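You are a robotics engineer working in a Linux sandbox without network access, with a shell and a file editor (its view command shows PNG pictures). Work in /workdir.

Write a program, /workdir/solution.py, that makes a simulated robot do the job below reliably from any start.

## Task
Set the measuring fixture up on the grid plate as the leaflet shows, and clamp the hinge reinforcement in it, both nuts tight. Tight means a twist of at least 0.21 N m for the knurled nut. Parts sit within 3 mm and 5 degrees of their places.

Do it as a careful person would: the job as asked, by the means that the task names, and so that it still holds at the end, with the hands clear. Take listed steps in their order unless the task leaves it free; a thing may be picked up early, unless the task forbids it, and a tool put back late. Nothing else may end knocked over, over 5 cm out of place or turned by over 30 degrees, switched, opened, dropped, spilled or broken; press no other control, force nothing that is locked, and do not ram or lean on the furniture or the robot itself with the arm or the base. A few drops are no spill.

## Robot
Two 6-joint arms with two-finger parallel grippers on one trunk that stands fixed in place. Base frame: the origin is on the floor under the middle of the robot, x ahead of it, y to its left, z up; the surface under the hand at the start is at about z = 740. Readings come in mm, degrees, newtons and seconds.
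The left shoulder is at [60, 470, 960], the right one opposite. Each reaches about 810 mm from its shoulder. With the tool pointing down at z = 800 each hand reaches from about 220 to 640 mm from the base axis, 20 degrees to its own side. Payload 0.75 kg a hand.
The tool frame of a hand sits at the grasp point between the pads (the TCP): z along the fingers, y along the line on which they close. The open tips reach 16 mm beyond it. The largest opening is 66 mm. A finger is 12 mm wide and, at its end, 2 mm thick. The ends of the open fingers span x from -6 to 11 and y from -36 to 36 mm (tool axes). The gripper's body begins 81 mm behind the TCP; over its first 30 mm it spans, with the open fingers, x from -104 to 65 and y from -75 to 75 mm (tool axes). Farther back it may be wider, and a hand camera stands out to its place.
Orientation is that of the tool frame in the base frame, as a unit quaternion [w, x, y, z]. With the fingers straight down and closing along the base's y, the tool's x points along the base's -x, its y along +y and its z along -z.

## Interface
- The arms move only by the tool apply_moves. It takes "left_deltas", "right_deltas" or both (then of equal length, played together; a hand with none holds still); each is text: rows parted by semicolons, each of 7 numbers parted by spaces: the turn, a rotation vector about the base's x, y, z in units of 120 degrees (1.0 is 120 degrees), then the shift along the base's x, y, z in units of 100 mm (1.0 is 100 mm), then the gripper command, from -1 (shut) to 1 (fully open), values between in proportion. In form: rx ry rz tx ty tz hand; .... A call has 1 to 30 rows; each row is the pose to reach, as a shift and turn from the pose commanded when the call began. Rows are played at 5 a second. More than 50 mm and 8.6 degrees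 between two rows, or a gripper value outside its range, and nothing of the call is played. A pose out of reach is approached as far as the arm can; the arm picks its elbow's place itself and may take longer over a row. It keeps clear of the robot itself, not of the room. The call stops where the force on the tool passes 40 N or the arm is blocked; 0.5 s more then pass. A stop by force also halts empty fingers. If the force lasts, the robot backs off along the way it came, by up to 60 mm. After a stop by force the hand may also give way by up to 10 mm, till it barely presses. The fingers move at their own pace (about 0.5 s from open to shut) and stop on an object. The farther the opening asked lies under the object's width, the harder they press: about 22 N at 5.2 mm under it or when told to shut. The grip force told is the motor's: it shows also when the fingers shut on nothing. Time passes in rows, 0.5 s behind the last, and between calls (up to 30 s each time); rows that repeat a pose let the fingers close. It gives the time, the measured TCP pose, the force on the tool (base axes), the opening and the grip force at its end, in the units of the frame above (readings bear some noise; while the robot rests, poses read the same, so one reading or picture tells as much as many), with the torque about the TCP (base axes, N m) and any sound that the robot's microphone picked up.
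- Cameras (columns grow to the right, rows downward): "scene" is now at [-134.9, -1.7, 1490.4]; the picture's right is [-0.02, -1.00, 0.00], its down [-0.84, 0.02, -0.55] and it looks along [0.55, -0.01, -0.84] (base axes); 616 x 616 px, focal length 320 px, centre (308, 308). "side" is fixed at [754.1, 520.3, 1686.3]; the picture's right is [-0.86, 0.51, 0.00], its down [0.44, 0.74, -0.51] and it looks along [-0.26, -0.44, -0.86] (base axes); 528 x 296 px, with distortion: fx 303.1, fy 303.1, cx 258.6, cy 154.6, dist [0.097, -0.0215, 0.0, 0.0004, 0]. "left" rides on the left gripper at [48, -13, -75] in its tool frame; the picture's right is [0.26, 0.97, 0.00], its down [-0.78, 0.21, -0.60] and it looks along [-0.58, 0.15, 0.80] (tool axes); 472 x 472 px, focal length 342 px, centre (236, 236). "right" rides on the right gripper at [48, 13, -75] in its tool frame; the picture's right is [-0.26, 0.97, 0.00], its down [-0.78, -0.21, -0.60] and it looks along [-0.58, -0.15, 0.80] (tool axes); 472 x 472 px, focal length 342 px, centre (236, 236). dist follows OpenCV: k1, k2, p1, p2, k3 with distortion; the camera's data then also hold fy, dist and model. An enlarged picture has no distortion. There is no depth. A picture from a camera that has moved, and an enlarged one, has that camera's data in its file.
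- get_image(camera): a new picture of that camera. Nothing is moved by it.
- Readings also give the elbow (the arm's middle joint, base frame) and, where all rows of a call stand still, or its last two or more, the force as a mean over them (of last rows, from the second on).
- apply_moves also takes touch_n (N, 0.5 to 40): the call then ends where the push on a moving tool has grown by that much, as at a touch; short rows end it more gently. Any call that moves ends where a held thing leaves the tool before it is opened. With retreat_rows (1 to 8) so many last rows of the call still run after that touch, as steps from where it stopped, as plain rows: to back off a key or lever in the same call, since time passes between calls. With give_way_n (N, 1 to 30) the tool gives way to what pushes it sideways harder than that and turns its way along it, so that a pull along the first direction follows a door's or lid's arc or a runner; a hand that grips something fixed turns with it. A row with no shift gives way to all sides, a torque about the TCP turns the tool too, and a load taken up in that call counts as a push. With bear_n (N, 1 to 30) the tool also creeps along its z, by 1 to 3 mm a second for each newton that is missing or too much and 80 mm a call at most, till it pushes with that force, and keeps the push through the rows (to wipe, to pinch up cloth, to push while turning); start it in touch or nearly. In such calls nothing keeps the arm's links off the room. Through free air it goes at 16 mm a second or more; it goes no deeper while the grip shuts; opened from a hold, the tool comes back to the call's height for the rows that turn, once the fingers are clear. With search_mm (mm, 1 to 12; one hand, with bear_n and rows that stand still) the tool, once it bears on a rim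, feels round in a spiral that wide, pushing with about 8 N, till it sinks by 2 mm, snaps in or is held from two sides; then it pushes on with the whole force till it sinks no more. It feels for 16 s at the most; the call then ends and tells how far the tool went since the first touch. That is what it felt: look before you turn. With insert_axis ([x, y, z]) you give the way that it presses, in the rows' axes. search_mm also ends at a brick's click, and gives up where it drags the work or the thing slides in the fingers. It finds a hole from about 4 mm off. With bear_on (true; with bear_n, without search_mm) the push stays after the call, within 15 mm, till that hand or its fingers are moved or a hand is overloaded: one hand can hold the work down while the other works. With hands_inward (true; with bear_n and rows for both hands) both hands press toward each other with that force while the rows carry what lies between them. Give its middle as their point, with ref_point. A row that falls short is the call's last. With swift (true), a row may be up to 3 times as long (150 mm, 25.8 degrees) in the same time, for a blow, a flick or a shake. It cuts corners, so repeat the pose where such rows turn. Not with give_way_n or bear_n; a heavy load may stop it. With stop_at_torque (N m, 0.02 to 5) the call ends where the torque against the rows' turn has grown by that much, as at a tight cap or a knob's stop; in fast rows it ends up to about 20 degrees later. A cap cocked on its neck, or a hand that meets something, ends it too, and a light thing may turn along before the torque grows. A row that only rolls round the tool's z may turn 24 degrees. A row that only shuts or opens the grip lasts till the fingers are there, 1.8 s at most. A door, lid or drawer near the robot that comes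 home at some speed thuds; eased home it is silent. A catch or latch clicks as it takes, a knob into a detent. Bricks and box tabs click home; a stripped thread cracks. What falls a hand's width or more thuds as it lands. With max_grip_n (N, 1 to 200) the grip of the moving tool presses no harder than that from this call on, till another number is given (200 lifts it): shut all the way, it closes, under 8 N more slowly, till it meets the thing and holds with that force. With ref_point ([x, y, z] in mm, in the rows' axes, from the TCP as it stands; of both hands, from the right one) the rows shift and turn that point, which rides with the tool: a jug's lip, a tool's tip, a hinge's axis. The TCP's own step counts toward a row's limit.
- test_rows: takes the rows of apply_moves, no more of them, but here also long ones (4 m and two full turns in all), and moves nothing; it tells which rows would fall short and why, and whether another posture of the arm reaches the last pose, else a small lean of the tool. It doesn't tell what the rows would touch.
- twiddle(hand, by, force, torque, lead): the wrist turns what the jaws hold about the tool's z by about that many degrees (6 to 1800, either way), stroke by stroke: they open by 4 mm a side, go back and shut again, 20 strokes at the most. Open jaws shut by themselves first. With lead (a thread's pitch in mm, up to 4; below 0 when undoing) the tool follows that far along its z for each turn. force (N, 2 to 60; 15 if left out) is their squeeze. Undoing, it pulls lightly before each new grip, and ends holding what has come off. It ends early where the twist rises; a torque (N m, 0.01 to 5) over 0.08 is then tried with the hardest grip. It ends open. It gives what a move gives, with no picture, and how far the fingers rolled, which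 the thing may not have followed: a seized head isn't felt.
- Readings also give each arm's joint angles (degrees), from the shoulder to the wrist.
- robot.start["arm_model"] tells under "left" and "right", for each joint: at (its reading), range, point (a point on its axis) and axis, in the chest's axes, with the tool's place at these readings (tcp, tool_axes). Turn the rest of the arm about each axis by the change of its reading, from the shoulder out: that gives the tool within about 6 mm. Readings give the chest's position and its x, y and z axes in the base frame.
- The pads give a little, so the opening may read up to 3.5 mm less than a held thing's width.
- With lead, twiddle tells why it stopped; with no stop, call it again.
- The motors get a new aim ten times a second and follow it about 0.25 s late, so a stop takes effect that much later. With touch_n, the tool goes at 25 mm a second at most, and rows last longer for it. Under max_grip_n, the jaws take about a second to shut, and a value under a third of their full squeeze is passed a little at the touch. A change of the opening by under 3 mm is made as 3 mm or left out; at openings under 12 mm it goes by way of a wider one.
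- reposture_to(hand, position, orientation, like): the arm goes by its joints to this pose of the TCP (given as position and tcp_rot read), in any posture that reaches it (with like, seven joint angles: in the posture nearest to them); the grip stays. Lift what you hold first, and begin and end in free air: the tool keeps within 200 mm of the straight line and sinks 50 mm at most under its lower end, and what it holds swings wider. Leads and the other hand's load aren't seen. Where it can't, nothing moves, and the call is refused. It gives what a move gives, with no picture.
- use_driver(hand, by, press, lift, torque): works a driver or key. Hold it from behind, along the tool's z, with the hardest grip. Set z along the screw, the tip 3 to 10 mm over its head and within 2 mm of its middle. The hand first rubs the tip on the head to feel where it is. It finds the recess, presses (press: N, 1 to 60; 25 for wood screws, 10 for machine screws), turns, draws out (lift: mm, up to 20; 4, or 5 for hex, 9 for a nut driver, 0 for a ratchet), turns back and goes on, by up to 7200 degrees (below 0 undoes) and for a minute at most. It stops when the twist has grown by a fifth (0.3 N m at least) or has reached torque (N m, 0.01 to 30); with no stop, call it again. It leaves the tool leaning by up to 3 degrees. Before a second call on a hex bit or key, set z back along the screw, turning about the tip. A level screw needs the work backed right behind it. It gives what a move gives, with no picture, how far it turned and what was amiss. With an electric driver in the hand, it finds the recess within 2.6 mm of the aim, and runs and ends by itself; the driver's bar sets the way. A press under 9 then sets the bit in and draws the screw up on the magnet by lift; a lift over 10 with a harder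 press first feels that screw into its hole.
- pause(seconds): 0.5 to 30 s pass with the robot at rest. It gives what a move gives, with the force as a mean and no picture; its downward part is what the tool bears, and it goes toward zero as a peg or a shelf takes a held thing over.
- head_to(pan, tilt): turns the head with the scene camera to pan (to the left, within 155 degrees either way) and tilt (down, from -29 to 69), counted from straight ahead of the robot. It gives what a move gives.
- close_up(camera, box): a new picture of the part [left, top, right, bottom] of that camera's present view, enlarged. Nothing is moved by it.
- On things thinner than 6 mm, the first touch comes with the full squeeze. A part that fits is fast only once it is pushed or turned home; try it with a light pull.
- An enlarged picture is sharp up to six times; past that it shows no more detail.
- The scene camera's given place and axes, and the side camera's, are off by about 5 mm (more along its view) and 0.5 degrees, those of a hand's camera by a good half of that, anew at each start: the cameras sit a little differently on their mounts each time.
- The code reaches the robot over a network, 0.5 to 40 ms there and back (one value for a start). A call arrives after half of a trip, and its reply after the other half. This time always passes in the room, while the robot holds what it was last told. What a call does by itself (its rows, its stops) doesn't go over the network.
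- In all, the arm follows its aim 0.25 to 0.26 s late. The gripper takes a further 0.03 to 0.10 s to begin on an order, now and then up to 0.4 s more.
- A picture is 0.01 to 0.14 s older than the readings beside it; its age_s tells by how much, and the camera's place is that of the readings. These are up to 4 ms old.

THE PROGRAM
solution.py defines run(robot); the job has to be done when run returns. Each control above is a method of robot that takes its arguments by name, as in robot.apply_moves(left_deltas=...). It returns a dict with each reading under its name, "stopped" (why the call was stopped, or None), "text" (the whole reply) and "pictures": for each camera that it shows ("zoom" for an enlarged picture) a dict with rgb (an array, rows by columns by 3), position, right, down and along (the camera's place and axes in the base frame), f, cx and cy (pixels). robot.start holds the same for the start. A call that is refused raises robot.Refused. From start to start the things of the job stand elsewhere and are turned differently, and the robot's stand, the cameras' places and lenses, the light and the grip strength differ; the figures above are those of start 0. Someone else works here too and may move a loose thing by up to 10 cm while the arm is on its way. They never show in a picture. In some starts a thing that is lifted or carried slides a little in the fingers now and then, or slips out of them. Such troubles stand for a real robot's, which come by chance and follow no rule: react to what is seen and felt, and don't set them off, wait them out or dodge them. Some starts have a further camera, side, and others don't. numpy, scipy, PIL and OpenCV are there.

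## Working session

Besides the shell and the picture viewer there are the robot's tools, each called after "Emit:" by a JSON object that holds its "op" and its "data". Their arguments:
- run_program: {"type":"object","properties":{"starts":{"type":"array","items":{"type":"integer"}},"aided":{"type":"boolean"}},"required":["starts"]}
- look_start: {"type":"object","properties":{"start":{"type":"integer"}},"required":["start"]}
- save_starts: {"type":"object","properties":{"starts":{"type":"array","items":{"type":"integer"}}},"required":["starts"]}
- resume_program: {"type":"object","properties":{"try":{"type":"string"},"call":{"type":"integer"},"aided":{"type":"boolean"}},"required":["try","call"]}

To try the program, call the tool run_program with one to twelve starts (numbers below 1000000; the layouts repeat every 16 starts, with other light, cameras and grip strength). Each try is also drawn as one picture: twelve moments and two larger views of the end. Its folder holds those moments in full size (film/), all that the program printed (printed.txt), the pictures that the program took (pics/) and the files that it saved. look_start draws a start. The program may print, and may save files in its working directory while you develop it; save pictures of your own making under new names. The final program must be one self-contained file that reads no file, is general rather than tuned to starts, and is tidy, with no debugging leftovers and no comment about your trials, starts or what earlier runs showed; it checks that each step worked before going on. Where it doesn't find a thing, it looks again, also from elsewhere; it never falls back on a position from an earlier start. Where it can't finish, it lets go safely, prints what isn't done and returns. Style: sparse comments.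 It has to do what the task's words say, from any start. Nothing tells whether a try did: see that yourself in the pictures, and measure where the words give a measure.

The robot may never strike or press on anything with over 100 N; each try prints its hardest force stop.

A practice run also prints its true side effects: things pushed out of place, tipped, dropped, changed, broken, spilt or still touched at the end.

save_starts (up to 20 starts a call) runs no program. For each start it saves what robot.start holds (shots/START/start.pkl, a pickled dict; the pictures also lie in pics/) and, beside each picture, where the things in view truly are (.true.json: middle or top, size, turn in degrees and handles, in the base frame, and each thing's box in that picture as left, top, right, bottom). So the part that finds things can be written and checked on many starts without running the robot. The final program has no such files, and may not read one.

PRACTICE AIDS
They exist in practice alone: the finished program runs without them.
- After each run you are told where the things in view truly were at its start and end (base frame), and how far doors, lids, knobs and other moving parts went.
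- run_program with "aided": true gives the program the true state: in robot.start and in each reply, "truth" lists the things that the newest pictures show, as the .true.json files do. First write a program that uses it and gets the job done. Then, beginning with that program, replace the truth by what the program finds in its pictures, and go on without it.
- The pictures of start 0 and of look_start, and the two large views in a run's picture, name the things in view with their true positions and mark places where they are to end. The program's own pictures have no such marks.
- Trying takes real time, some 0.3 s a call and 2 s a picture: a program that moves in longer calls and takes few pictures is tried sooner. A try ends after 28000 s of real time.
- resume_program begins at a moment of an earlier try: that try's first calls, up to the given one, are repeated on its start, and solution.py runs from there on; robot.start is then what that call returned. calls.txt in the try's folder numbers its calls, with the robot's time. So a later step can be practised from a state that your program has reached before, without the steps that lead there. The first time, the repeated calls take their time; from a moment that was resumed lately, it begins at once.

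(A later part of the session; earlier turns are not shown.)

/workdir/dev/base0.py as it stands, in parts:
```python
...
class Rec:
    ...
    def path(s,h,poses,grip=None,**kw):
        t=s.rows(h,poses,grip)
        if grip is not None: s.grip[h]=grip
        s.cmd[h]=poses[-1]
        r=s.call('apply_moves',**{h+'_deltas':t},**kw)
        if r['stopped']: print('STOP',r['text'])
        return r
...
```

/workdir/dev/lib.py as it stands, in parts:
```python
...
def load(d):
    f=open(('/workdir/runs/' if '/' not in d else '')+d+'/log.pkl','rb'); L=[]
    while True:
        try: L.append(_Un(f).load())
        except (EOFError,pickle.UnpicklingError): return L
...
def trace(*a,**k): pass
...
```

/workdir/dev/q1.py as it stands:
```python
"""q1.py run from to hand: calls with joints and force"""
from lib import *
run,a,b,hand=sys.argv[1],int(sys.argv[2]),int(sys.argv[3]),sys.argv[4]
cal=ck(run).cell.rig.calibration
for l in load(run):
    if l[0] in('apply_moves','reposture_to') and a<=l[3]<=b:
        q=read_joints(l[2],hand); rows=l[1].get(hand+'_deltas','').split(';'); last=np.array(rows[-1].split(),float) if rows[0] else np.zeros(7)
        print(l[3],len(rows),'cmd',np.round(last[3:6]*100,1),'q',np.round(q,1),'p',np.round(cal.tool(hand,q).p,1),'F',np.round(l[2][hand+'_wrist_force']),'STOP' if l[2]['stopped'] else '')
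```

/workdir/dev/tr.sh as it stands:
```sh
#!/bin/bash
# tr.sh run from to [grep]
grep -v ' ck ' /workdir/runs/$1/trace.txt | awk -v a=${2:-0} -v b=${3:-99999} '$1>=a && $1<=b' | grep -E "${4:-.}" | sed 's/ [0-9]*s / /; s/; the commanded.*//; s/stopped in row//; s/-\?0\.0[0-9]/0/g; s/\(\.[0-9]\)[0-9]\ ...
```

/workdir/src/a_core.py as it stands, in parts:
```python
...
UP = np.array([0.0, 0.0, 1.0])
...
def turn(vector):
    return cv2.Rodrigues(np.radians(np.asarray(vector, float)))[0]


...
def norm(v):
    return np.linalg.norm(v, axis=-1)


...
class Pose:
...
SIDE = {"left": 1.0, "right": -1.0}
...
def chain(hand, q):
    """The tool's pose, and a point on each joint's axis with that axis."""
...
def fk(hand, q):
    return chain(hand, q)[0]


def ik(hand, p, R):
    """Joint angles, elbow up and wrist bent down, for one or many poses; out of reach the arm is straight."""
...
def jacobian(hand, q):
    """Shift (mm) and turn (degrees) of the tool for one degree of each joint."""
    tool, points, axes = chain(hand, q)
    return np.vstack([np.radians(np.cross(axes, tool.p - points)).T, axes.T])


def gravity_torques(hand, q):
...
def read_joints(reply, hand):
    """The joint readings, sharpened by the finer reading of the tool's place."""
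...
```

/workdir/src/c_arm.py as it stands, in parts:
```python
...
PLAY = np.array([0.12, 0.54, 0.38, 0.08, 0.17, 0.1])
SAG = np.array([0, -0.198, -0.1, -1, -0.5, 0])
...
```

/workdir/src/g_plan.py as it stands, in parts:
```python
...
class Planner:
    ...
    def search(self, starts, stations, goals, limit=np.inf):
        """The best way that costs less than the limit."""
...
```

```bash
cd /workdir; grep -n "^def fk" -B22 -A75 src/a_core.py | sed -n 1,110p
```

```text
123-CAMERA = {h: Pose([48.0, -12.6 * s, -74.6],
124-                  orthonormal(np.array([[0.2561 * s, -0.776, -0.5764],
125-                                        [0.9666, 0.206 * s, 0.1524 * s],
126-                                        [0.0, -0.5962, 0.8028]])))
127-          for h, s in SIDE.items()}
128-
129-
130-def chain(hand, q):
131-    """The tool's pose, and a point on each joint's axis with that axis."""
132-    s, base = SIDE[hand], SHOULDER[hand]
133-    R1 = rz(-s * q[0])
134-    R2 = R1 @ ry(q[1])
135-    R3 = R2 @ ry(q[2] - 90)
136-    R4 = R3 @ rx(-s * q[3])
137-    R5 = R4 @ ry(q[4])
138-    elbow = base + R2 @ UPPER_ARM
139-    wrist = elbow + FOREARM * R3[:, 0]
140-    tool = Pose(wrist + HAND * R5[:, 0], R5 @ rx(-s * q[5]) @ FLANGE)
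141-    axes = np.array([-s * UP, R1[:, 1], R1[:, 1], -s * R3[:, 0], R4[:, 1], -s * R5[:, 0]])
142-    return tool, np.array([base, base, elbow, elbow, wrist, wrist]), axes
143-
144-
145:def fk(hand, q):
146-    return chain(hand, q)[0]
147-
148-
149-def ik(hand, p, R):
150-    """Joint angles, elbow up and wrist bent down, for one or many poses; out of reach the arm is straight."""
151-    s, w = SIDE[hand], p - HAND * R[..., 2] - SHOULDER[hand]
152-    a, offset = norm(UPPER_ARM), np.arctan2(UPPER_ARM[0], UPPER_ARM[2])
153-    c = np.clip(((w * w).sum(-1) - a * a - FOREARM ** 2) / (2 * a * FOREARM), -1, 1)
154-    q1, q3 = np.arctan2(w[..., 1], w[..., 0]), np.arccos(c) + offset
155-    q2 = np.arctan2(norm(w[..., :2]), w[..., 2]) - np.arctan2(FOREARM * np.sqrt(1 - c * c), a + FOREARM * c) - offset
156-    rise = q2 + q3
157-    forward = np.stack([np.cos(q1) * np.sin(rise), np.sin(q1) * np.sin(rise), np.cos(rise)], -1)
158-    aside = np.stack([-np.sin(q1), np.cos(q1), 0 * q1], -1)
159-    M = np.stack([forward, aside, np.cross(forward, aside)], -2) @ R @ FLANGE.T
160-    return np.degrees(np.stack([-s * q1, q2, q3, -s * np.arctan2(M[..., 1, 0], -M[..., 2, 0]),
161-                                np.arccos(np.clip(M[..., 0, 0], -1, 1)), -s * np.arctan2(M[..., 0, 1], M[..., 0, 2])], -1))
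162-
163-
164-def jacobian(hand, q):
165-    """Shift (mm) and turn (degrees) of the tool for one degree of each joint."""
166-    tool, points, axes = chain(hand, q)
167-    return np.vstack([np.radians(np.cross(axes, tool.p - points)).T, axes.T])
168-
169-
170-def gravity_torques(hand, q):
171-    tool, points, axes = chain(hand, q)
172-    base, elbow, wrist = points[0], points[2], points[4]
173-    x, z = tool.R[:, 0], tool.R[:, 2]
174-    centres = np.array([base + 0.73 * (elbow - base), elbow + 0.35 * (wrist - elbow),
175-                        elbow + 0.84 * (wrist - elbow), wrist + 47 * z,
176-                        wrist + 95 * z - 34 * x, wrist + 150 * z])
177-    masses = np.array([0.79, 0.32, 0.41, 0.115, 0.42, 0.17])
178-    carried = np.array([1, 2, 3, 4, 5, 5])[None, :] >= np.arange(6)[:, None]
179-    levers = ((centres[None] - points[:, None]) * (carried * masses)[..., None]).sum(1)
180-    return (np.cross(levers, -0.00981 * UP) * axes).sum(1)
181-
182-
183-def read_pose(reply, hand):
184-    w, x, y, z = reply[hand + "_tcp_rot"]
185-    return Pose(reply[hand + "_position"], Rotation.from_quat([x, y, z, w]).as_matrix())
186-
187-
188-def read_joints(reply, hand):
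189-    """The joint readings, sharpened by the finer reading of the tool's place."""
190-    q = np.delete(np.array(reply[hand + "_joint angles"], float), 2)
191-    seen, have = read_pose(reply, hand), fk(hand, q)
192-    miss = np.r_[seen.p - have.p, turn_of(seen.R @ have.R.T)]
193-    weights = 1 / np.array([0.1, 0.1, 0.1, 0.05, 0.05, 0.05])
194-    A = np.vstack([jacobian(hand, q) * weights[:, None], np.eye(6) / 0.05])
195-    return q + np.linalg.lstsq(A, np.r_[miss * weights, np.zeros(6)], rcond=None)[0]
196-
197-
198-def tool_axes(azimuth, tilt):
199-    """Fingers down, then tipped by tilt toward the azimuth; they close level."""
200-    return rz(azimuth) @ ry(-tilt) @ DOWN
201-
202-
203-def azimuth_from(hand, point):
204-    return heading(np.asarray(point) - SHOULDER[hand])
205-
206-
207-# ---------------------------------------------------------------- pictures
208-
209-class View:
210-    """A picture with the pose of its camera (x right, y down, z along)."""
211-
212-    def __init__(self, picture):
213-        self.rgb = np.asarray(picture["rgb"])[..., :3]
214-        self.f = float(picture["f"])
215-        self.centre = np.array([picture["cx"], picture["cy"]], float) - 0.5
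216-        self.size = np.array(self.rgb.shape[1::-1])
217-        axes = np.column_stack([picture["right"], picture["down"], picture["along"]])
218-        self.pose = Pose(picture["position"], orthonormal(axes))
219-
220-    def project(self, points, pose=None):
```

```bash
cd /workdir/dev; cat > fr0.py <<'E'
from lib import *
def rows_of(run):
    L=load(run); aim={}; out=[]; part=None
    names={int(l.split()[0]):' '.join(l.split()[3:5]) for l in open('/workdir/runs/%s/trace.txt'%run) if '=====' in l}
    prev={}
    for l in L:
        if l[0] not in('apply_moves','reposture_to'): continue
        n=l[3]; k=[x for x in names if x<n]; part=names[max(k)] if k else None
        if l[0]=='reposture_to':
            w,x,y,z=l[1]['orientation']; aim[l[1]['hand']]=Pose(l[1]['position'],Rotation.from_quat([x,y,z,w]).as_matrix())
        for h in SIDE:
            q=read_joints(l[2],h)
            if l[0]=='apply_moves' and h+'_deltas' in l[1] and aim.get(h) is not None:
                R=np.array([r.split() for r in l[1][h+'_deltas'].split(';')],float); a=aim[h]
                P=[a]+[Pose(a.p+r[3:6]*100,turn(r[:3]*120)@a.R) for r in R]; Q=np.array([ik(h,p.p,p.R) for p in P])
                aim[h]=None if l[2]['stopped'] or 'out of reach' in l[2]['text'] else P[-1]
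                W=np.r_[l[2][h+'_wrist_force'],l[2][h+'_moment']]; J=jacobian(h,q); tau=np.degrees(J[:3].T)@W[:3]/1000+J[3:].T@W[3:]
                out.append(dict(run=run,n=n,hand=h,q=q,q0=prev.get(h,q),Q=Q,tau=tau,W=W,part=part if l[2][h+'_grasp_force']>10 else None,stopped=l[2]['stopped'],text=l[2]['text']))
            prev[h]=q
    return out
if __name__=='__main__':
    D=[r for run in sorted(glob.glob('/workdir/runs/02[78]_*')) for r in rows_of(os.path.basename(run))]
    pickle.dump(D,open('/workdir/tmp/fr.pkl','wb')); print(len(D))
E
python3 fr0.py; cat > fr1.py <<'E'
from lib import *
D=[r for r in pickle.load(open('/workdir/tmp/fr.pkl','rb')) if not r['stopped'] and len(r['Q'])>1 and abs(r['Q'][-1]-r['Q'][0]).max()>.3]
E=np.array([r['Q'][-1]-r['q'] for r in D]); T=np.array([r['tau'] for r in D]); G=np.array([gravity_torques(r['hand'],r['q']) for r in D])
for i in range(6):
    A=np.c_[T[:,i],G[:,i],np.ones(len(D))]; c=np.linalg.lstsq(A,E[:,i],rcond=None)[0]; print(i,'e = a*tau+b*g+c',np.round(c,3),'res',np.std(E[:,i]-A@c).round(3),'g range',np.percentile(G[:,i],[5,95]))
def pay(r):
    tool,pts,ax=chain(r['hand'],r['q']); return (np.cross(tool.p-pts,-0.00981*UP)*ax).sum(1)
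P=np.array([pay(r) for r in D]); dq=np.array([r['q']-r['q0'] for r in D]); last=np.array([r['Q'][-1]-r['Q'][max(-3,-len(r['Q']))] for r in D])
part=np.array([str(r['part']) for r in D])
for i in range(6):
    ok=(abs(dq[:,i])>1.0)&(np.sign(last[:,i])==np.sign(dq[:,i]))&(abs(last[:,i])>.1); w=np.sign(dq[:,i])
    m=ok&(part=='None'); A=np.c_[w,w*abs(G[:,i]),G[:,i],np.ones(len(D))]; c=np.linalg.lstsq(A[m],T[m,i],rcond=None)[0]
    ce=np.linalg.lstsq(A[m],E[m,i],rcond=None)[0]
    print('joint',i,m.sum(),'tau:',np.round(c,3),np.std(T[m,i]-A[m]@c).round(2),'e:',np.round(ce,3),np.std(E[m,i]-A[m]@ce).round(2))
    if i in(1,2,4):
        for p in sorted(set(part)-{'None'}):
            m=ok&(part==p)
            if m.sum()>8:
                B=np.c_[P[m,i],w[m]*abs(P[m,i])]; print('    ',p,m.sum(),'mass by tau',np.linalg.lstsq(B,T[m,i]-A[m]@c,rcond=None)[0].round(2),'e per kg-torque',np.linalg.lstsq(B,E[m,i]-A[m]@ce,rcond=None)[0].round(3))
E
python3 fr1.py
```

```text
10210
0 e = a*tau+b*g+c [-0.05  0.    0.02] res 0.202 g range [0. 0.]
1 e = a*tau+b*g+c [-0.29 -0.01 -0.93] res 0.958 g range [1.54 9.46]
2 e = a*tau+b*g+c [-0.11 -0.16  0.27] res 0.458 g range [2.41 3.82]
3 e = a*tau+b*g+c [-0.07 -1.24  0.03] res 0.365 g range [-0.37  0.39]
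4 e = a*tau+b*g+c [ 0.02 -0.25 -0.03] res 0.455 g range [-0.29  0.53]
5 e = a*tau+b*g+c [0.65 0.5  0.03] res 0.463 g range [-0.01  0.01]
joint 0 2443 tau: [-0.93  0.    0.   -0.01] 1.46 e: [0.18 0.   0.   0.01] 0.21
joint 1 3198 tau: [ 0.32 -0.15  0.2  -0.51] 1.41 e: [ 0.52  0.09 -0.18 -0.17] 0.26
     black spacer 59 mass by tau [-0.12 -0.27] e per kg-torque [ 0.02 -0.01]
     blue column 212 mass by tau [ 0.07 -0.2 ] e per kg-torque [-0.02 -0.  ]
     clamp finger 70 mass by tau [-0.04 -0.15] e per kg-torque [-0.03 -0.03]
     gold column 150 mass by tau [ 0.06 -0.1 ] e per kg-torque [-0.01 -0.01]
     hinge reinforcement 53 mass by tau [ 0.31 -0.23] e per kg-torque [-0.13  0.01]
     knurled nut 94 mass by tau [-0.08 -0.06] e per kg-torque [-0.03 -0.02]
     locating pin 63 mass by tau [ 0.   -0.18] e per kg-torque [-0.01 -0.02]
     reference sphere 45 mass by tau [ 0.21 -0.13] e per kg-torque [-0.06 -0.02]
     rest pad 98 mass by tau [ 0.05 -0.13] e per kg-torque [-0.01 -0.01]
     white spacer 41 mass by tau [-0.09 -0.43] e per kg-torque [0.01 0.01]
joint 2 2846 tau: [-2.68 -0.48 -0.53  2.06] 1.27 e: [ 0.37  0.03 -0.12  0.09] 0.4
     black spacer 29 mass by tau [0.19 0.25] e per kg-torque [-0.02 -0.07]
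     blue column 77 mass by tau [0.07 0.21] e per kg-torque [-0.01 -0.07]
     clamp finger 43 mass by tau [0.09 0.22] e per kg-torque [ 0.04 -0.06]
     gold column 44 mass by tau [ 0.11 -0.03] e per kg-torque [ 0.01 -0.06]
     hinge reinforcement 60 mass by tau [0.22 0.19] e per kg-torque [ 0.02 -0.13]
     knurled nut 79 mass by tau [-0.12  0.1 ] e per kg-torque [ 0.1  -0.14]
     locating pin 21 mass by tau [-0.12  0.56] e per kg-torque [ 0.04 -0.13]
     reference sphere 27 mass by tau [0.18 0.3 ] e per kg-torque [ 0.08 -0.1 ]
     rest pad 33 mass by tau [0.36 0.49] e per kg-torque [-0.05 -0.08]
     white spacer 32 mass by tau [-0.02  0.35] e per kg-torque [-0.05 -0.02]
joint 3 2348 tau: [-0.13  0.53  0.9   0.04] 0.33 e: [ 0.13  0.23 -0.87  0.06] 0.37
joint 4 2778 tau: [-2.15  4.53  2.18  0.2 ] 2.61 e: [ 0.28 -0.02 -0.33  0.  ] 0.31
     black spacer 91 mass by tau [-0.84  0.14] e per kg-torque [ 0.14 -0.14]
     blue column 244 mass by tau [-0.91 -0.06] e per kg-torque [-0.02 -0.11]
     clamp finger 101 mass by tau [-0.97  0.8 ] e per kg-torque [-0.23 -0.32]
     gold column 161 mass by tau [-0.96 -0.06] e per kg-torque [-0.03 -0.17]
     hinge reinforcement 154 mass by tau [-2.28  2.76] e per kg-torque [-0.67 -0.18]
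     knurled nut 116 mass by tau [-1.21  0.54] e per kg-torque [-0.24 -0.18]
     locating pin 88 mass by tau [-1.74 -0.61] e per kg-torque [-0.1  -0.15]
     reference sphere 62 mass by tau [-0.97  0.97] e per kg-torque [ 0.03 -0.28]
     rest pad 135 mass by tau [-0.74 -0.39] e per kg-torque [-0.09 -0.17]
     white spacer 58 mass by tau [-1.3  0.2] e per kg-torque [-0.02 -0.16]
joint 5 2680 tau: [ 0.01 -0.54 -0.27 -0.  ] 0.05 e: [ 0.27 -0.34  0.2  -0.  ] 0.43
```

```bash
cd /workdir/dev; cat > fr2.py <<'E'
from lib import *
import re
D=pickle.load(open('/workdir/tmp/fr.pkl','rb'))
for r in D:
    if r['stopped'] and 'force on' in r['stopped']:
        k=int(re.search(r'row (\d+)',r['stopped']+r['text']).group(1)); k=min(k,len(r['Q'])-1)
        if r['run']!='027_start8' or r['n']%5==0: print(r['run'][4:],r['n'],r['hand'][0],str(r['part'])[:5],'q',np.round(r['q0'][1:5]),'cmd-q0',np.round(r['Q'][k]-r['q0'],1),'row',k,len(r['Q'])-1)
# size of the reading against elbow angle
ok=[r for r in D if not r['stopped'] and abs(r['Q'][-1]-r['Q'][0]).max()>.3]
q3=np.array([r['q'][2] for r in ok]); F=np.array([norm(r['W'][:3]) for r in ok])
for a in range(35,120,5):
    m=(q3>=a)&(q3<a+5)
    if m.sum()>5: print(a,m.sum(),np.percentile(F[m],[50,90,99]).round())
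E
python3 fr2.py
```

```text
start30 1229 r knurl q [60. 50. 41. 29.] cmd-q0 [  6.8  -3.7   6.  -62.9 -13.2  78.4] row 3 5
start17 402 r hinge q [ 63.  52. -44.  48.] cmd-q0 [-0.  -5.7  0.7  0.7  1.4 -1.8] row 2 2
start17 404 r hinge q [ 63.  52. -43.  49.] cmd-q0 [-0.  -5.8  0.7  0.8  1.5 -1.8] row 5 5
start17 408 r hinge q [ 60.  54. -41.  51.] cmd-q0 [  2.  -20.   18.9  -1.5  -0.3   3.1] row 3 29
start17 411 r hinge q [ 56.  62. -41.  51.] cmd-q0 [ 0.8 -8.6  3.7  2.5  0.5 -5.5] row 3 28
start17 414 r hinge q [ 55.  64. -40.  53.] cmd-q0 [  0.5 -16.8   6.4   2.8   6.4  -5.6] row 4 30
start18 519 r white q [53. 42. -5. 40.] cmd-q0 [ 0.2 -3.8  2.7 -0.4 -3.8  0.2] row 1 1
start18 609 l hinge q [ 54.  65. -15.  36.] cmd-q0 [  0.3 -16.5   5.6   2.4   7.8  -3.2] row 4 22
start18 612 l hinge q [ 53.  67. -13.  39.] cmd-q0 [  0.2 -14.4   4.4   1.6   6.7  -2.4] row 3 21
start18 615 l hinge q [ 51.  70. -12.  41.] cmd-q0 [  0.3 -16.3   4.5   2.    8.9  -2.8] row 4 21
start18 977 r knurl q [58. 48. 33. 33.] cmd-q0 [  8.9  -2.8   4.3 -65.1  -7.8  84.7] row 9 10
start18 999 r knurl q [58. 49. 41. 33.] cmd-q0 [  6.6  -8.2  10.  -45.8 -17.7  60.2] row 3 6
start18 1028 r knurl q [58. 49. 42. 34.] cmd-q0 [  9.1  -4.9   7.9 -71.6 -14.9  91.3] row 4 6
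start18 1090 r knurl q [58. 49. 42. 33.] cmd-q0 [  9.1  -5.    7.9 -72.2 -14.9  92. ] row 4 6
start18 1160 r knurl q [58. 49. 42. 33.] cmd-q0 [  9.1  -4.7   7.6 -72.8 -14.5  92.7] row 4 6
start18 1169 r knurl q [59. 49. 42. 33.] cmd-q0 [  9.   -4.8   8.  -72.3 -14.8  91.9] row 4 6
start18 1191 r knurl q [58. 49. 42. 33.] cmd-q0 [  9.1  -4.6   7.6 -72.9 -14.8  92.9] row 4 6
start20 708 l knurl q [ 51.  53. -19.  56.] cmd-q0 [-0.  -0.   0.  -0.5 -0.6  0.6] row 2 2
start20 948 r knurl q [56. 48. 38. 34.] cmd-q0 [-0.2 -0.3  0.8  2.  -1.1 -1.9] row 2 2
start20 988 l knurl q [ 56.  50. -35.  30.] cmd-q0 [-0.1 -0.3 -0.6 -1.  -1.   1. ] row 2 2
start20 1068 r knurl q [58. 49. 47. 35.] cmd-q0 [  9.   -5.    8.5 -70.4 -15.7  90.2] row 5 7
start20 1117 r knurl q [57. 50. 49. 34.] cmd-q0 [  8.   -6.5   8.8 -60.7 -17.3  77.6] row 4 7
start20 1236 r knurl q [58. 49. 49. 34.] cmd-q0 [  7.9  -6.9   9.6 -61.1 -18.   78.3] row 4 7
40 48 [11. 31. 35.]
45 796 [26. 30. 34.]
50 1116 [26. 30. 33.]
55 735 [13. 28. 32.]
60 1307 [17. 26. 31.]
65 882 [19. 26. 30.]
70 477 [20. 24. 26.]
75 290 [19. 23. 26.]
80 301 [17. 22. 24.]
85 301 [16. 20. 23.]
90 154 [15. 19. 21.]
95 94 [14. 19. 21.]
100 191 [14. 17. 20.]
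105 129 [14. 18. 20.]
110 166 [13. 15. 17.]
115 115 [12. 15. 17.]
```

```bash
cd /workdir/dev; ./tr.sh 028_start20 695 745 | grep -v "settle\|stroke "; python3 q1.py 028_start20 700 712 left;  ./tr.sh 028_start20 935 1030 | grep -v "settle\|stroke "; ./tr.sh 028_start20 1230 1380 | grep -E "stroke|nut" | cut -c1-100 | awk 'NR%3==0'
```

```text
696 grasp [3.2 0.6 12.5] 26.5 23.1
699 in hand 0.6 [1.2 0.4 0.4] [-0.3 -1.3 0.1]
699 swing 21
701 wide 0.6 0.7 (2.5 3.00)
701 in hand 0.7 [0.7 -0.5 -1.9] [0 2.9 0]
708 STOP  2 (left hand): the force on the tool passed its limit at 40 N (the readings are from after the stop)
708 TROUBLE the left hand was stopped
711 in hand 0.7 [0.6 0.2 1.5] [0.1 1.3 0]
713 in hand 0.6 [0 0 0] [0 0 0]
715 down [-0.6 -0.7 0.6] 0.2 1.9
719 look [0.8 -1.8 -0.5] -1.0 0.6
724 ===== knurled nut 1.2 ((left 25)) 0
726 look [0.5 -1.7 -0.9] -0.6 0.6
729 look [0.8 -0.4 -0.8] -1.6 0.6
733 grasp [4.7 -0.6 13.4] 26.9 22.8
736 in hand 0.6 [2.2 0.5 0.2] [0 -0.5 0]
736 swing 21
738 wide 0.6 0.7 (2.7 3.29)
738 in hand 0.7 [0.8 -0.4 -2.1] [-0.2 3.2 0]
700 22 cmd [295.1 211.3  36. ] q [ 35.3  51.8  48.7 -15.8  61.8  50.6] p [600.8 152.2 859.7] F [-2.  0.  4.] 
702 2 cmd [ 2.4 -3.9 23.8] q [ 35.9  50.9  52.3 -18.9  57.6  53.8] p [601.9 151.4 853.8] F [ 28. -20.  -4.] 
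703 3 cmd [ -3.2   2.2 -38.5] q [ 35.9  51.1  53.6 -19.4  55.7  54.6] p [601.9 151.4 845.6] F [ 5. -4.  5.] 
704 2 cmd [ 4.4 -4.2 42.9] q [ 35.9  51.   51.3 -18.9  57.7  53.6] p [605.3 149.4 859.1] F [-3.  3. -7.] 
705 5 cmd [ -4.6   3.5 -42.9] q [ 36.   51.4  53.6 -19.6  55.8  54.8] p [601.6 151.8 842.3] F [10. -7.  4.] 
706 2 cmd [ 4.6 -4.5 43. ] q [ 36.3  50.8  52.1 -19.3  57.6  54.4] p [601.4 148.4 856.1] F [ 16. -12.  -5.] 
707 4 cmd [ -3.2   5.8 -42.9] q [ 36.1  51.5  53.  -19.3  56.   54.5] p [602.  149.5 844.6] F [ 2. -2.  4.] 
708 2 cmd [ 0.   0.  -4.5] q [ 36.1  51.8  53.1 -19.5  55.9  54.7] p [601.5 150.  840.8] F [-6.  4. -2.] STOP
709 1 cmd [0. 0. 0.] q [ 36.1  51.8  53.  -19.6  56.   54.8] p [601.7 150.3 841.1] F [ 0. -0. -1.] 
710 4 cmd [ 1.5 -1.1 35.8] q [ 36.1  50.5  52.  -19.2  57.9  53.9] p [602.  149.3 859.5] F [ 9. -7. -9.] 
712 23 cmd [-299.2 -200.2 -106.5] q [ 61.7  42.4  85.6  22.2  24.3 -34. ] p [304.8 -49.1 776.1] F [-7. 13.  4.] 
936 in hand 0.7 [1.4 0.2 -1.1] [0.2 0 -0.2]
936 pulled [-1.5 4.1 7.2] [-0.8 -1.5 -5.8]
945 in hand 0.6 [0.4 0 -0.2] [0 0 0]
945 pulled [-3.4 7.7 8.4] [15.3 16.3 -5.8]
948 STOP  2 (right hand): the force on the tool passed its limit at 40 N (the readings are from after the stop)
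948 TROUBLE the right hand was stopped
951 in hand 0.6 [0.4 0 -0.3] [-0.2 -2.6 0.2]
953 in hand 0.6 [0 0 0] [0 0 0]
956 down [-1.2 0.3 0.4] 0.3 4.2
960 look [0.7 2.3 -0.2] -0.4 0.6
965 ===== knurled nut 4.3 ((left 50)) 0
967 look [1.7 1.9 -0.5] -1.2 0.5
970 look [0.2 -0.5 0] -0.1 0.6
977 grasp [4.5 0.6 11.9] 26.9 23.1
980 in hand 0.6 [0.5 0.3 -0.8] [0.6 0 -0.7]
980 swing 11
982 in hand 0.7 [0 0 0.2] [0 0 0]
988 STOP  2 (left hand): the force on the tool passed its limit at 40 N (the readings are from after the stop)
988 TROUBLE the left hand was stopped
991 in hand 0.7 [-1.0 0 1.5] [0.1 -0.8 -0.1]
993 in hand 0.6 [0.3 -0.1 -0.2] [0.3 0 -0.3]
996 down [0.6 0.6 0.5] 0.4 3.8
1000 look [0 -1.6 0] -1.5 0.6
1005 ===== knurled nut 4.6 ((left 50)) 0
1007 look [-0.1 -1.8 0.1] -0.2 0.5
1010 look [0 0.2 0.1] -0.2 0.6
1014 grasp [4.4 0.2 11.3] 26.9 22.7
1017 in hand 0.6 [-0.3 0.2 -0.9] [-0.2 -0.4 0.3]
1017 swing 11
1019 in hand 0.7 [0.2 0 0.1] [0.2 0.4 -0.3]
1241 stroke [0 0 1.0] 47.7 0.1 [-22.0 -22.6 7.3] 26.9 23.2
1253 stroke [0.2 0 0.5] 47.5 0.2 [-15.2 -18.3 4.7] 26.9 22.6
1262 stroke [1.9 0.2 1.4] 47.4 0.4 [-16.9 -20.2 5.7] 26.9 23.0
1274 stroke [0.7 0 0.3] 47.1 0.4 [-17.0 -19.9 5.8] 26.9 23.0
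1286 stroke [0.5 -0.3 0.8] 47.2 0.4 [-17.7 -21.1 5.5] 26.9 22.8
1298 stroke [0.6 -0.3 0.5] 47.4 0.4 [-15.5 -20.5 4.7] 26.9 23.3
1310 stroke [0.2 -0.3 0.6] 47.3 0.5 [-15.8 -20.6 4.3] 26.9 23.2
1322 stroke [0 -0.3 0.6] 47.0 0.4 [-16.9 -20.8 4.4] 26.9 23.0
1334 stroke [0.3 -0.3 -0.3] 47.4 0.5 [-17.3 -20.7 5.0] 26.9 23.0
1346 stroke [1.1 0 1.0] 47.4 0.5 [-17.2 -20.2 5.1] 26.9 22.8
1358 stroke [0.7 0 0] 47.1 0.5 [-16.1 -19.6 4.8] 26.5 23.3
1369 nut [0.3 0.7 0.9] 0.5
```

```bash
cd /workdir; for r in runs/02[78]_*; do echo "$r: $(awk '/=====/{p=$4; k=0} /in hand/{k++; s=$0; sub(/^[^[]*\[/,"",s); split(s,a,/[] []+/); d=sqrt(a[1]^2+a[2]^2+a[3]^2); r=sqrt(a[4]^2+a[5]^2+a[6]^2); if ((d>2.2||r>5) && p!="knurled" || (k>1&&d>1.2&&p!="knurled")) printf "%s:%s#%d d%.1f r%.0f; ",$1,p,k,d,r} /left the/{if(/STOP/)printf "%s:%s OUT row %s; ",$1,p,$4=="stopped"?$7:$5}' $r/trace.txt | cut -c1-400)"; done; sed -n 1,110p src/e_fit.py | grep -n "def refine" -A48
```

```text
runs/027_start16: 
runs/027_start28: 171:blue#2 d1.5 r1; 186:blue#4 d1.3 r1; 431:white#2 d1.3 r1; 
runs/027_start3: 
runs/027_start30: 
runs/027_start31: 82:gold#2 d1.3 r0; 299:blue#1 d4.4 r1; 463:locating#1 d2.2 r1; 596:hinge#1 d2.8 r1; 674:clamp#1 d2.7 r0; 676:clamp#2 d2.5 r2; 
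runs/027_start5: 200:blue#1 d2.8 r0; 551:white#2 d1.8 r1; 
runs/027_start6: 104:gold#1 d2.6 r1; 106:gold#2 d6.1 r1; 142:blue#3 d2.5 r3; 
runs/027_start8: 492:white#2 d2.2 r6; 544:hinge OUT row 5; 
runs/028_start17: 409:hinge#2 d1.1 r6; 
runs/028_start18: 518:white#2 d1.2 r1; 608:hinge#1 d3.3 r1; 
runs/028_start20: 436:white#2 d1.7 r1; 1396:reference#1 d3.6 r27; 1476:reference#2 d2.7 r23; 1578:reference OUT row 5; 
runs/028_start23: 111:gold#2 d4.4 r1; 189:blue#1 d6.6 r2; 190:blue OUT row 4; 
runs/028_start25: 113:gold#1 d2.6 r0; 355:locating#1 d2.3 r1; 
runs/028_start26: 73:gold#1 d2.4 r0; 295:rest#2 d1.9 r0; 
83:def refine(shape, pose, views, spread, hiding=(), prior=None, axes=np.eye(3), pivot=None):
84-    """Fits a pose to the views' edges; spread is the prior's doubt along and about the axes.
85-
86-    Returns the pose, the share of the outline that meets an edge, and the fit's covariance."""
87-    prior, spread = prior or pose, np.array(spread, float)
88-    pivot = shape.middle if pivot is None else pivot
89-    for reach in (2.0, 1.4, 1.0, 0.7, 0.5, 0.5):
90-        x = np.r_[(pose(pivot) - prior(pivot)) @ axes, turn_of(pose.R @ prior.R.T) @ axes]
91-        H, g, met = np.diag(spread ** -2), -x / spread ** 2, []
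92-        for view in views:
93-            points, uv, normals, trust = outline(shape, pose, view, hiding)
94-            if len(uv) < 12:
95-                continue
96-            offsets, good = nearest_edges(view, uv, normals, max(1.5, round(reach * view.scale)))
97-            local = view.pose.local(points)
98-            push = np.column_stack([normals, -(normals * local[:, :2]).sum(1) / local[:, 2]])
99-            push = (push * view.f / local[:, 2:]) @ view.pose.R.T
100-            J = np.hstack([push @ axes, np.radians(np.cross(points - pose(pivot), push)) @ axes])
101-            doubt = 0.35 + 0.05 * view.scale
102-            soft = max(doubt, 0.5 * (reach - 0.4) * view.scale)
103-            weights = trust * good / (2 * doubt * (1 + (offsets / soft) ** 2)) ** 2
104-            H, g = H + J.T @ (weights[:, None] * J), g + J.T @ (weights * offsets)
105-            met.append([trust @ (good * np.exp(-(offsets / (2.2 * doubt)) ** 2)), trust.sum()])
106-        if not met:
107-            return pose, 0.0, np.diag(spread ** 2)
108-        step = np.linalg.solve(H, g)
109-        pose = pose.turned(turn(axes @ step[3:]), pose(pivot)).shifted(axes @ step[:3])
110-    return pose, np.divide(*np.sum(met, axis=0)), np.linalg.inv(H)
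```

```bash
cd /workdir/dev; cat > fr3.py <<'E'
from lib import *
D=pickle.load(open('/workdir/tmp/fr.pkl','rb')); out=[]
for a,b in zip(D,D[1:]):
    if a['run']==b['run'] and a['hand']==b['hand'] and b['n']==a['n']+1 and abs(b['Q'][-1]-b['Q'][0]).max()<1e-3 and not a['stopped'] and len(b['Q'])>3 and 'knurl' not in str(a['part'])+str(b['part']):
        dz=fk(a['hand'],b['q']).p-fk(a['hand'],a['q']).p
        out.append(np.r_[len(b['Q'])-1,dz[2],norm(dz[:2]),(a['Q'][-1]-a['q'])[1:3],(b['Q'][-1]-b['q'])[1:3],a['W'][2],b['W'][2],norm(a['W'][:2]),norm(b['W'][:2])])
O=np.array(out); print('rows dz dxy e2 e3 -> e2 e3 Fz Fz Fxy Fxy')
for k in np.unique(O[:,0]):
    m=O[:,0]==k; print(m.sum(),np.median(O[m],0),'dz',np.percentile(O[m,1],[5,95]))
D=[r for r in D if not r['stopped'] and len(r['Q'])>1 and abs(r['Q'][-1]-r['Q'][0]).max()>.3]
E=np.array([r['Q'][-1]-r['q'] for r in D]); G=np.array([gravity_torques(r['hand'],r['q']) for r in D])
def pay(r):
    tool,pts,ax=chain(r['hand'],r['q']); return (np.cross(tool.p-pts,-0.00981*UP)*ax).sum(1)
P=np.array([pay(r) for r in D]); dq=np.array([r['q']-r['q0'] for r in D]); last=np.array([r['Q'][-1]-r['Q'][max(-3,-len(r['Q']))] for r in D]); part=np.array([str(r['part']) for r in D])
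for i in (1,2,3,4):
    ok=(abs(dq[:,i])>.6)&(np.sign(last[:,i])==np.sign(dq[:,i]))&(abs(last[:,i])>.1); w=np.sign(dq[:,i]); R=E[:,i]-SAG[i]*G[:,i]-w*(PLAY[i]+(i==1)*.088*G[:,i])
    for p in ('None','hinge reinforcement','reference sphere','blue column'):
        m=ok&(part==p); print(i,p[:5],m.sum(),np.linalg.lstsq(np.c_[P[m,i],w[m]],R[m],rcond=None)[0].round(3),end=' | ')
    print()
E
python3 fr3.py
```

```text
rows dz dxy e2 e3 -> e2 e3 Fz Fz Fxy Fxy
199 [ 4.   -0.12  1.1  -0.35 -0.64 -0.44 -0.4   5.5   4.9  15.94 11.25] dz [-1.34  0.73]
192 [ 7.   -1.1   0.67 -0.45 -0.1  -0.54 -0.19  5.3   3.3   5.46  6.23] dz [-4.15  0.35]
1 None 3398 [-0.    0.04] | 1 hinge 84 [-0.13  0.1 ] | 1 refer 88 [-0.04 -0.01] | 1 blue  404 [-0.01  0.02] | 
2 None 3139 [0.   0.09] | 2 hinge 113 [ 0.05 -0.13] | 2 refer 44 [ 0.05 -0.23] | 2 blue  152 [-0.01 -0.15] | 
3 None 2561 [0.03 0.08] | 3 hinge 48 [-0.25 -0.01] | 3 refer 28 [-0.09 -0.06] | 3 blue  245 [ 0.28 -0.04] | 
4 None 3082 [0.07 0.1 ] | 4 hinge 296 [-0.64  0.09] | 4 refer 88 [ 0.1  -0.04] | 4 blue  410 [0.03 0.01] | 
```

```bash
cd /workdir; sed -n 1,144p src/d_shapes.py | grep -n "class Thing" -A32; sed -n 184,219p src/d_shapes.py; sed -n 1,82p src/e_fit.py | grep -n "def outline" -A18;  sed -n 1,82p src/e_fit.py | grep -n "def slide" -A26
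```

```text
PLATE = Shape("plate", [Solid(box((-100, 100), (-150, 150), (-20, 0))), Solid(box((-11, 11), (-172, 172), (-20, -8)))],
              step=30.0, holes=HOLES)
BODY = Shape("robot", [Solid(box((0, 192), (-620, 620), (700, 882)))], step=100.0)
STUD = Turned("stud", [("grey", [(4, -82), (4, 0)])])
JAW = Shape("jaw", [Solid(np.vstack([box((x0, x1), (0, thick), (z,)) for z, x0, x1, thick in (
    (16, -2, 7, 2.5), (-10, -11, 14, 12), (-52, -27, 27, 22), (-72, -22, 22, 22))]))], step=1.7)
PALM = {hand: Shape("palm", [Solid(box((-23, 23), (-75, 75), (-97, -72))), Solid(box((-42, 18), (-38, 38), (-140, -97))),
                             Solid(box((-112, -42), (-24, 24), (-140, -92))),
                             Solid(CAMERA[hand](box((-8.5, 8.5), (-8.5, 8.5), (-17, 0)))),
                             Solid(box((-24, 24), (-24, 24), (-230, -140)))], step=3.6) for hand in SIDE}


@dataclass(eq=False)
class Thing:
    shape: Shape
    pose: Pose
    score: float = 1.0
    placed: bool = False
    depth: float = 0.0
    vouched: bool = False

    @property
    def middle(self):
        return self.pose(self.shape.middle)

    @property
    def loose(self):
        return self.shape in PARTS and not self.placed

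    def distance(self, points):
        return self.shape.distance(self.pose.local(points))


def jaws(tool, gap):
    mirror = np.diag([1.0, -1, 1])
    return [Thing(JAW, tool * Pose([0, gap / 2, 0])), Thing(JAW, tool * Pose([0, -gap / 2, 0], mirror))]
34:def outline(shape, pose, view, hiding=()):
35-    """The edge points that show, their pixels and normals there, and the trust in each."""
36-    eye = pose.local(view.pose.p)
37-    points, tangents, trust = (np.concatenate(part) for part in zip(*shape.edges(eye)))
38-    facing = ~shape.blocks(points, eye)
39-    points, tangents = pose(points[facing]), tangents[facing] @ pose.R.T
40-    uv = view.project(points)
41-    shows = view.inside(uv, 3) & ~hidden(points, view.pose.p, hiding)
42-    run = unit(view.project(points + 0.1 * tangents) - uv)
43-    return points[shows], uv[shows], (run[:, ::-1] * [1, -1])[shows], trust[facing][shows]
44-
45-
46-def doubled(normals):
47-    return np.column_stack([normals[:, 0] ** 2 - normals[:, 1] ** 2, 2 * normals[:, 0] * normals[:, 1]])
48-
49-
50-def slide(shape, pose, view, reach, hiding=(), level=True):
51-    """Shifts a pose by up to reach mm to where its outline best meets the edges: (score, pose)."""
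52-    _, uv, normals, trust = outline(shape, pose, view, hiding)
50:def slide(shape, pose, view, reach, hiding=(), level=True):
51-    """Shifts a pose by up to reach mm to where its outline best meets the edges: (score, pose)."""
52-    _, uv, normals, trust = outline(shape, pose, view, hiding)
53-    if len(uv) < 20:
54-        return 0.0, pose
55-    r = int(reach * view.scale) + 1
56-    low = uv.min(0).astype(int) - 1
57-    width, height = uv.max(0).astype(int) - low + 3
58-    template = np.zeros((height, width, 2), np.float32)
59-    np.add.at(template, tuple((np.round(uv).astype(int) - low).T[::-1]), doubled(normals) * trust[:, None] / trust.sum())
60-    field = np.pad(view.field, ((r, r), (r, r), (0, 0)))[low[1]:low[1] + height + 2 * r, low[0]:low[0] + width + 2 * r]
61-    _, score, _, shift = cv2.minMaxLoc(cv2.matchTemplate(np.ascontiguousarray(field), template, cv2.TM_CCORR))
62-    middle = pose(shape.middle)
63-    pixel = view.project(middle) + shift - r
64-    to = view.on_level(pixel, middle[2]) if level else view.pose.p + view.rays(pixel) * view.pose.local(middle)[2]
65-    return score, pose.shifted(to - middle)
66-
67-
68-def nearest_edges(view, uv, normals, reach):
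69-    """How far along each normal the nearest good edge lies (pixels), and how good it is."""
70-    steps = np.arange(-reach - 1, reach + 1.01, 0.5)
71-    places = uv[:, None] + normals[:, None] * steps[:, None]
72-    gx, gy = (sample(slope, places) for slope in view.slopes)
73-    across = norm(gx * normals[:, None, :1] + gy * normals[:, None, 1:])
74-    clear = across ** 2 / ((gx ** 2 + gy ** 2).sum(2) + view.noise ** 2)
75-    peak = (across[:, 1:-1] >= across[:, :-2]) & (across[:, 1:-1] >= across[:, 2:])
76-    merit = peak * (clear ** 3 * across ** 0.3 * np.exp(-(steps / reach) ** 2))[:, 1:-1]
```

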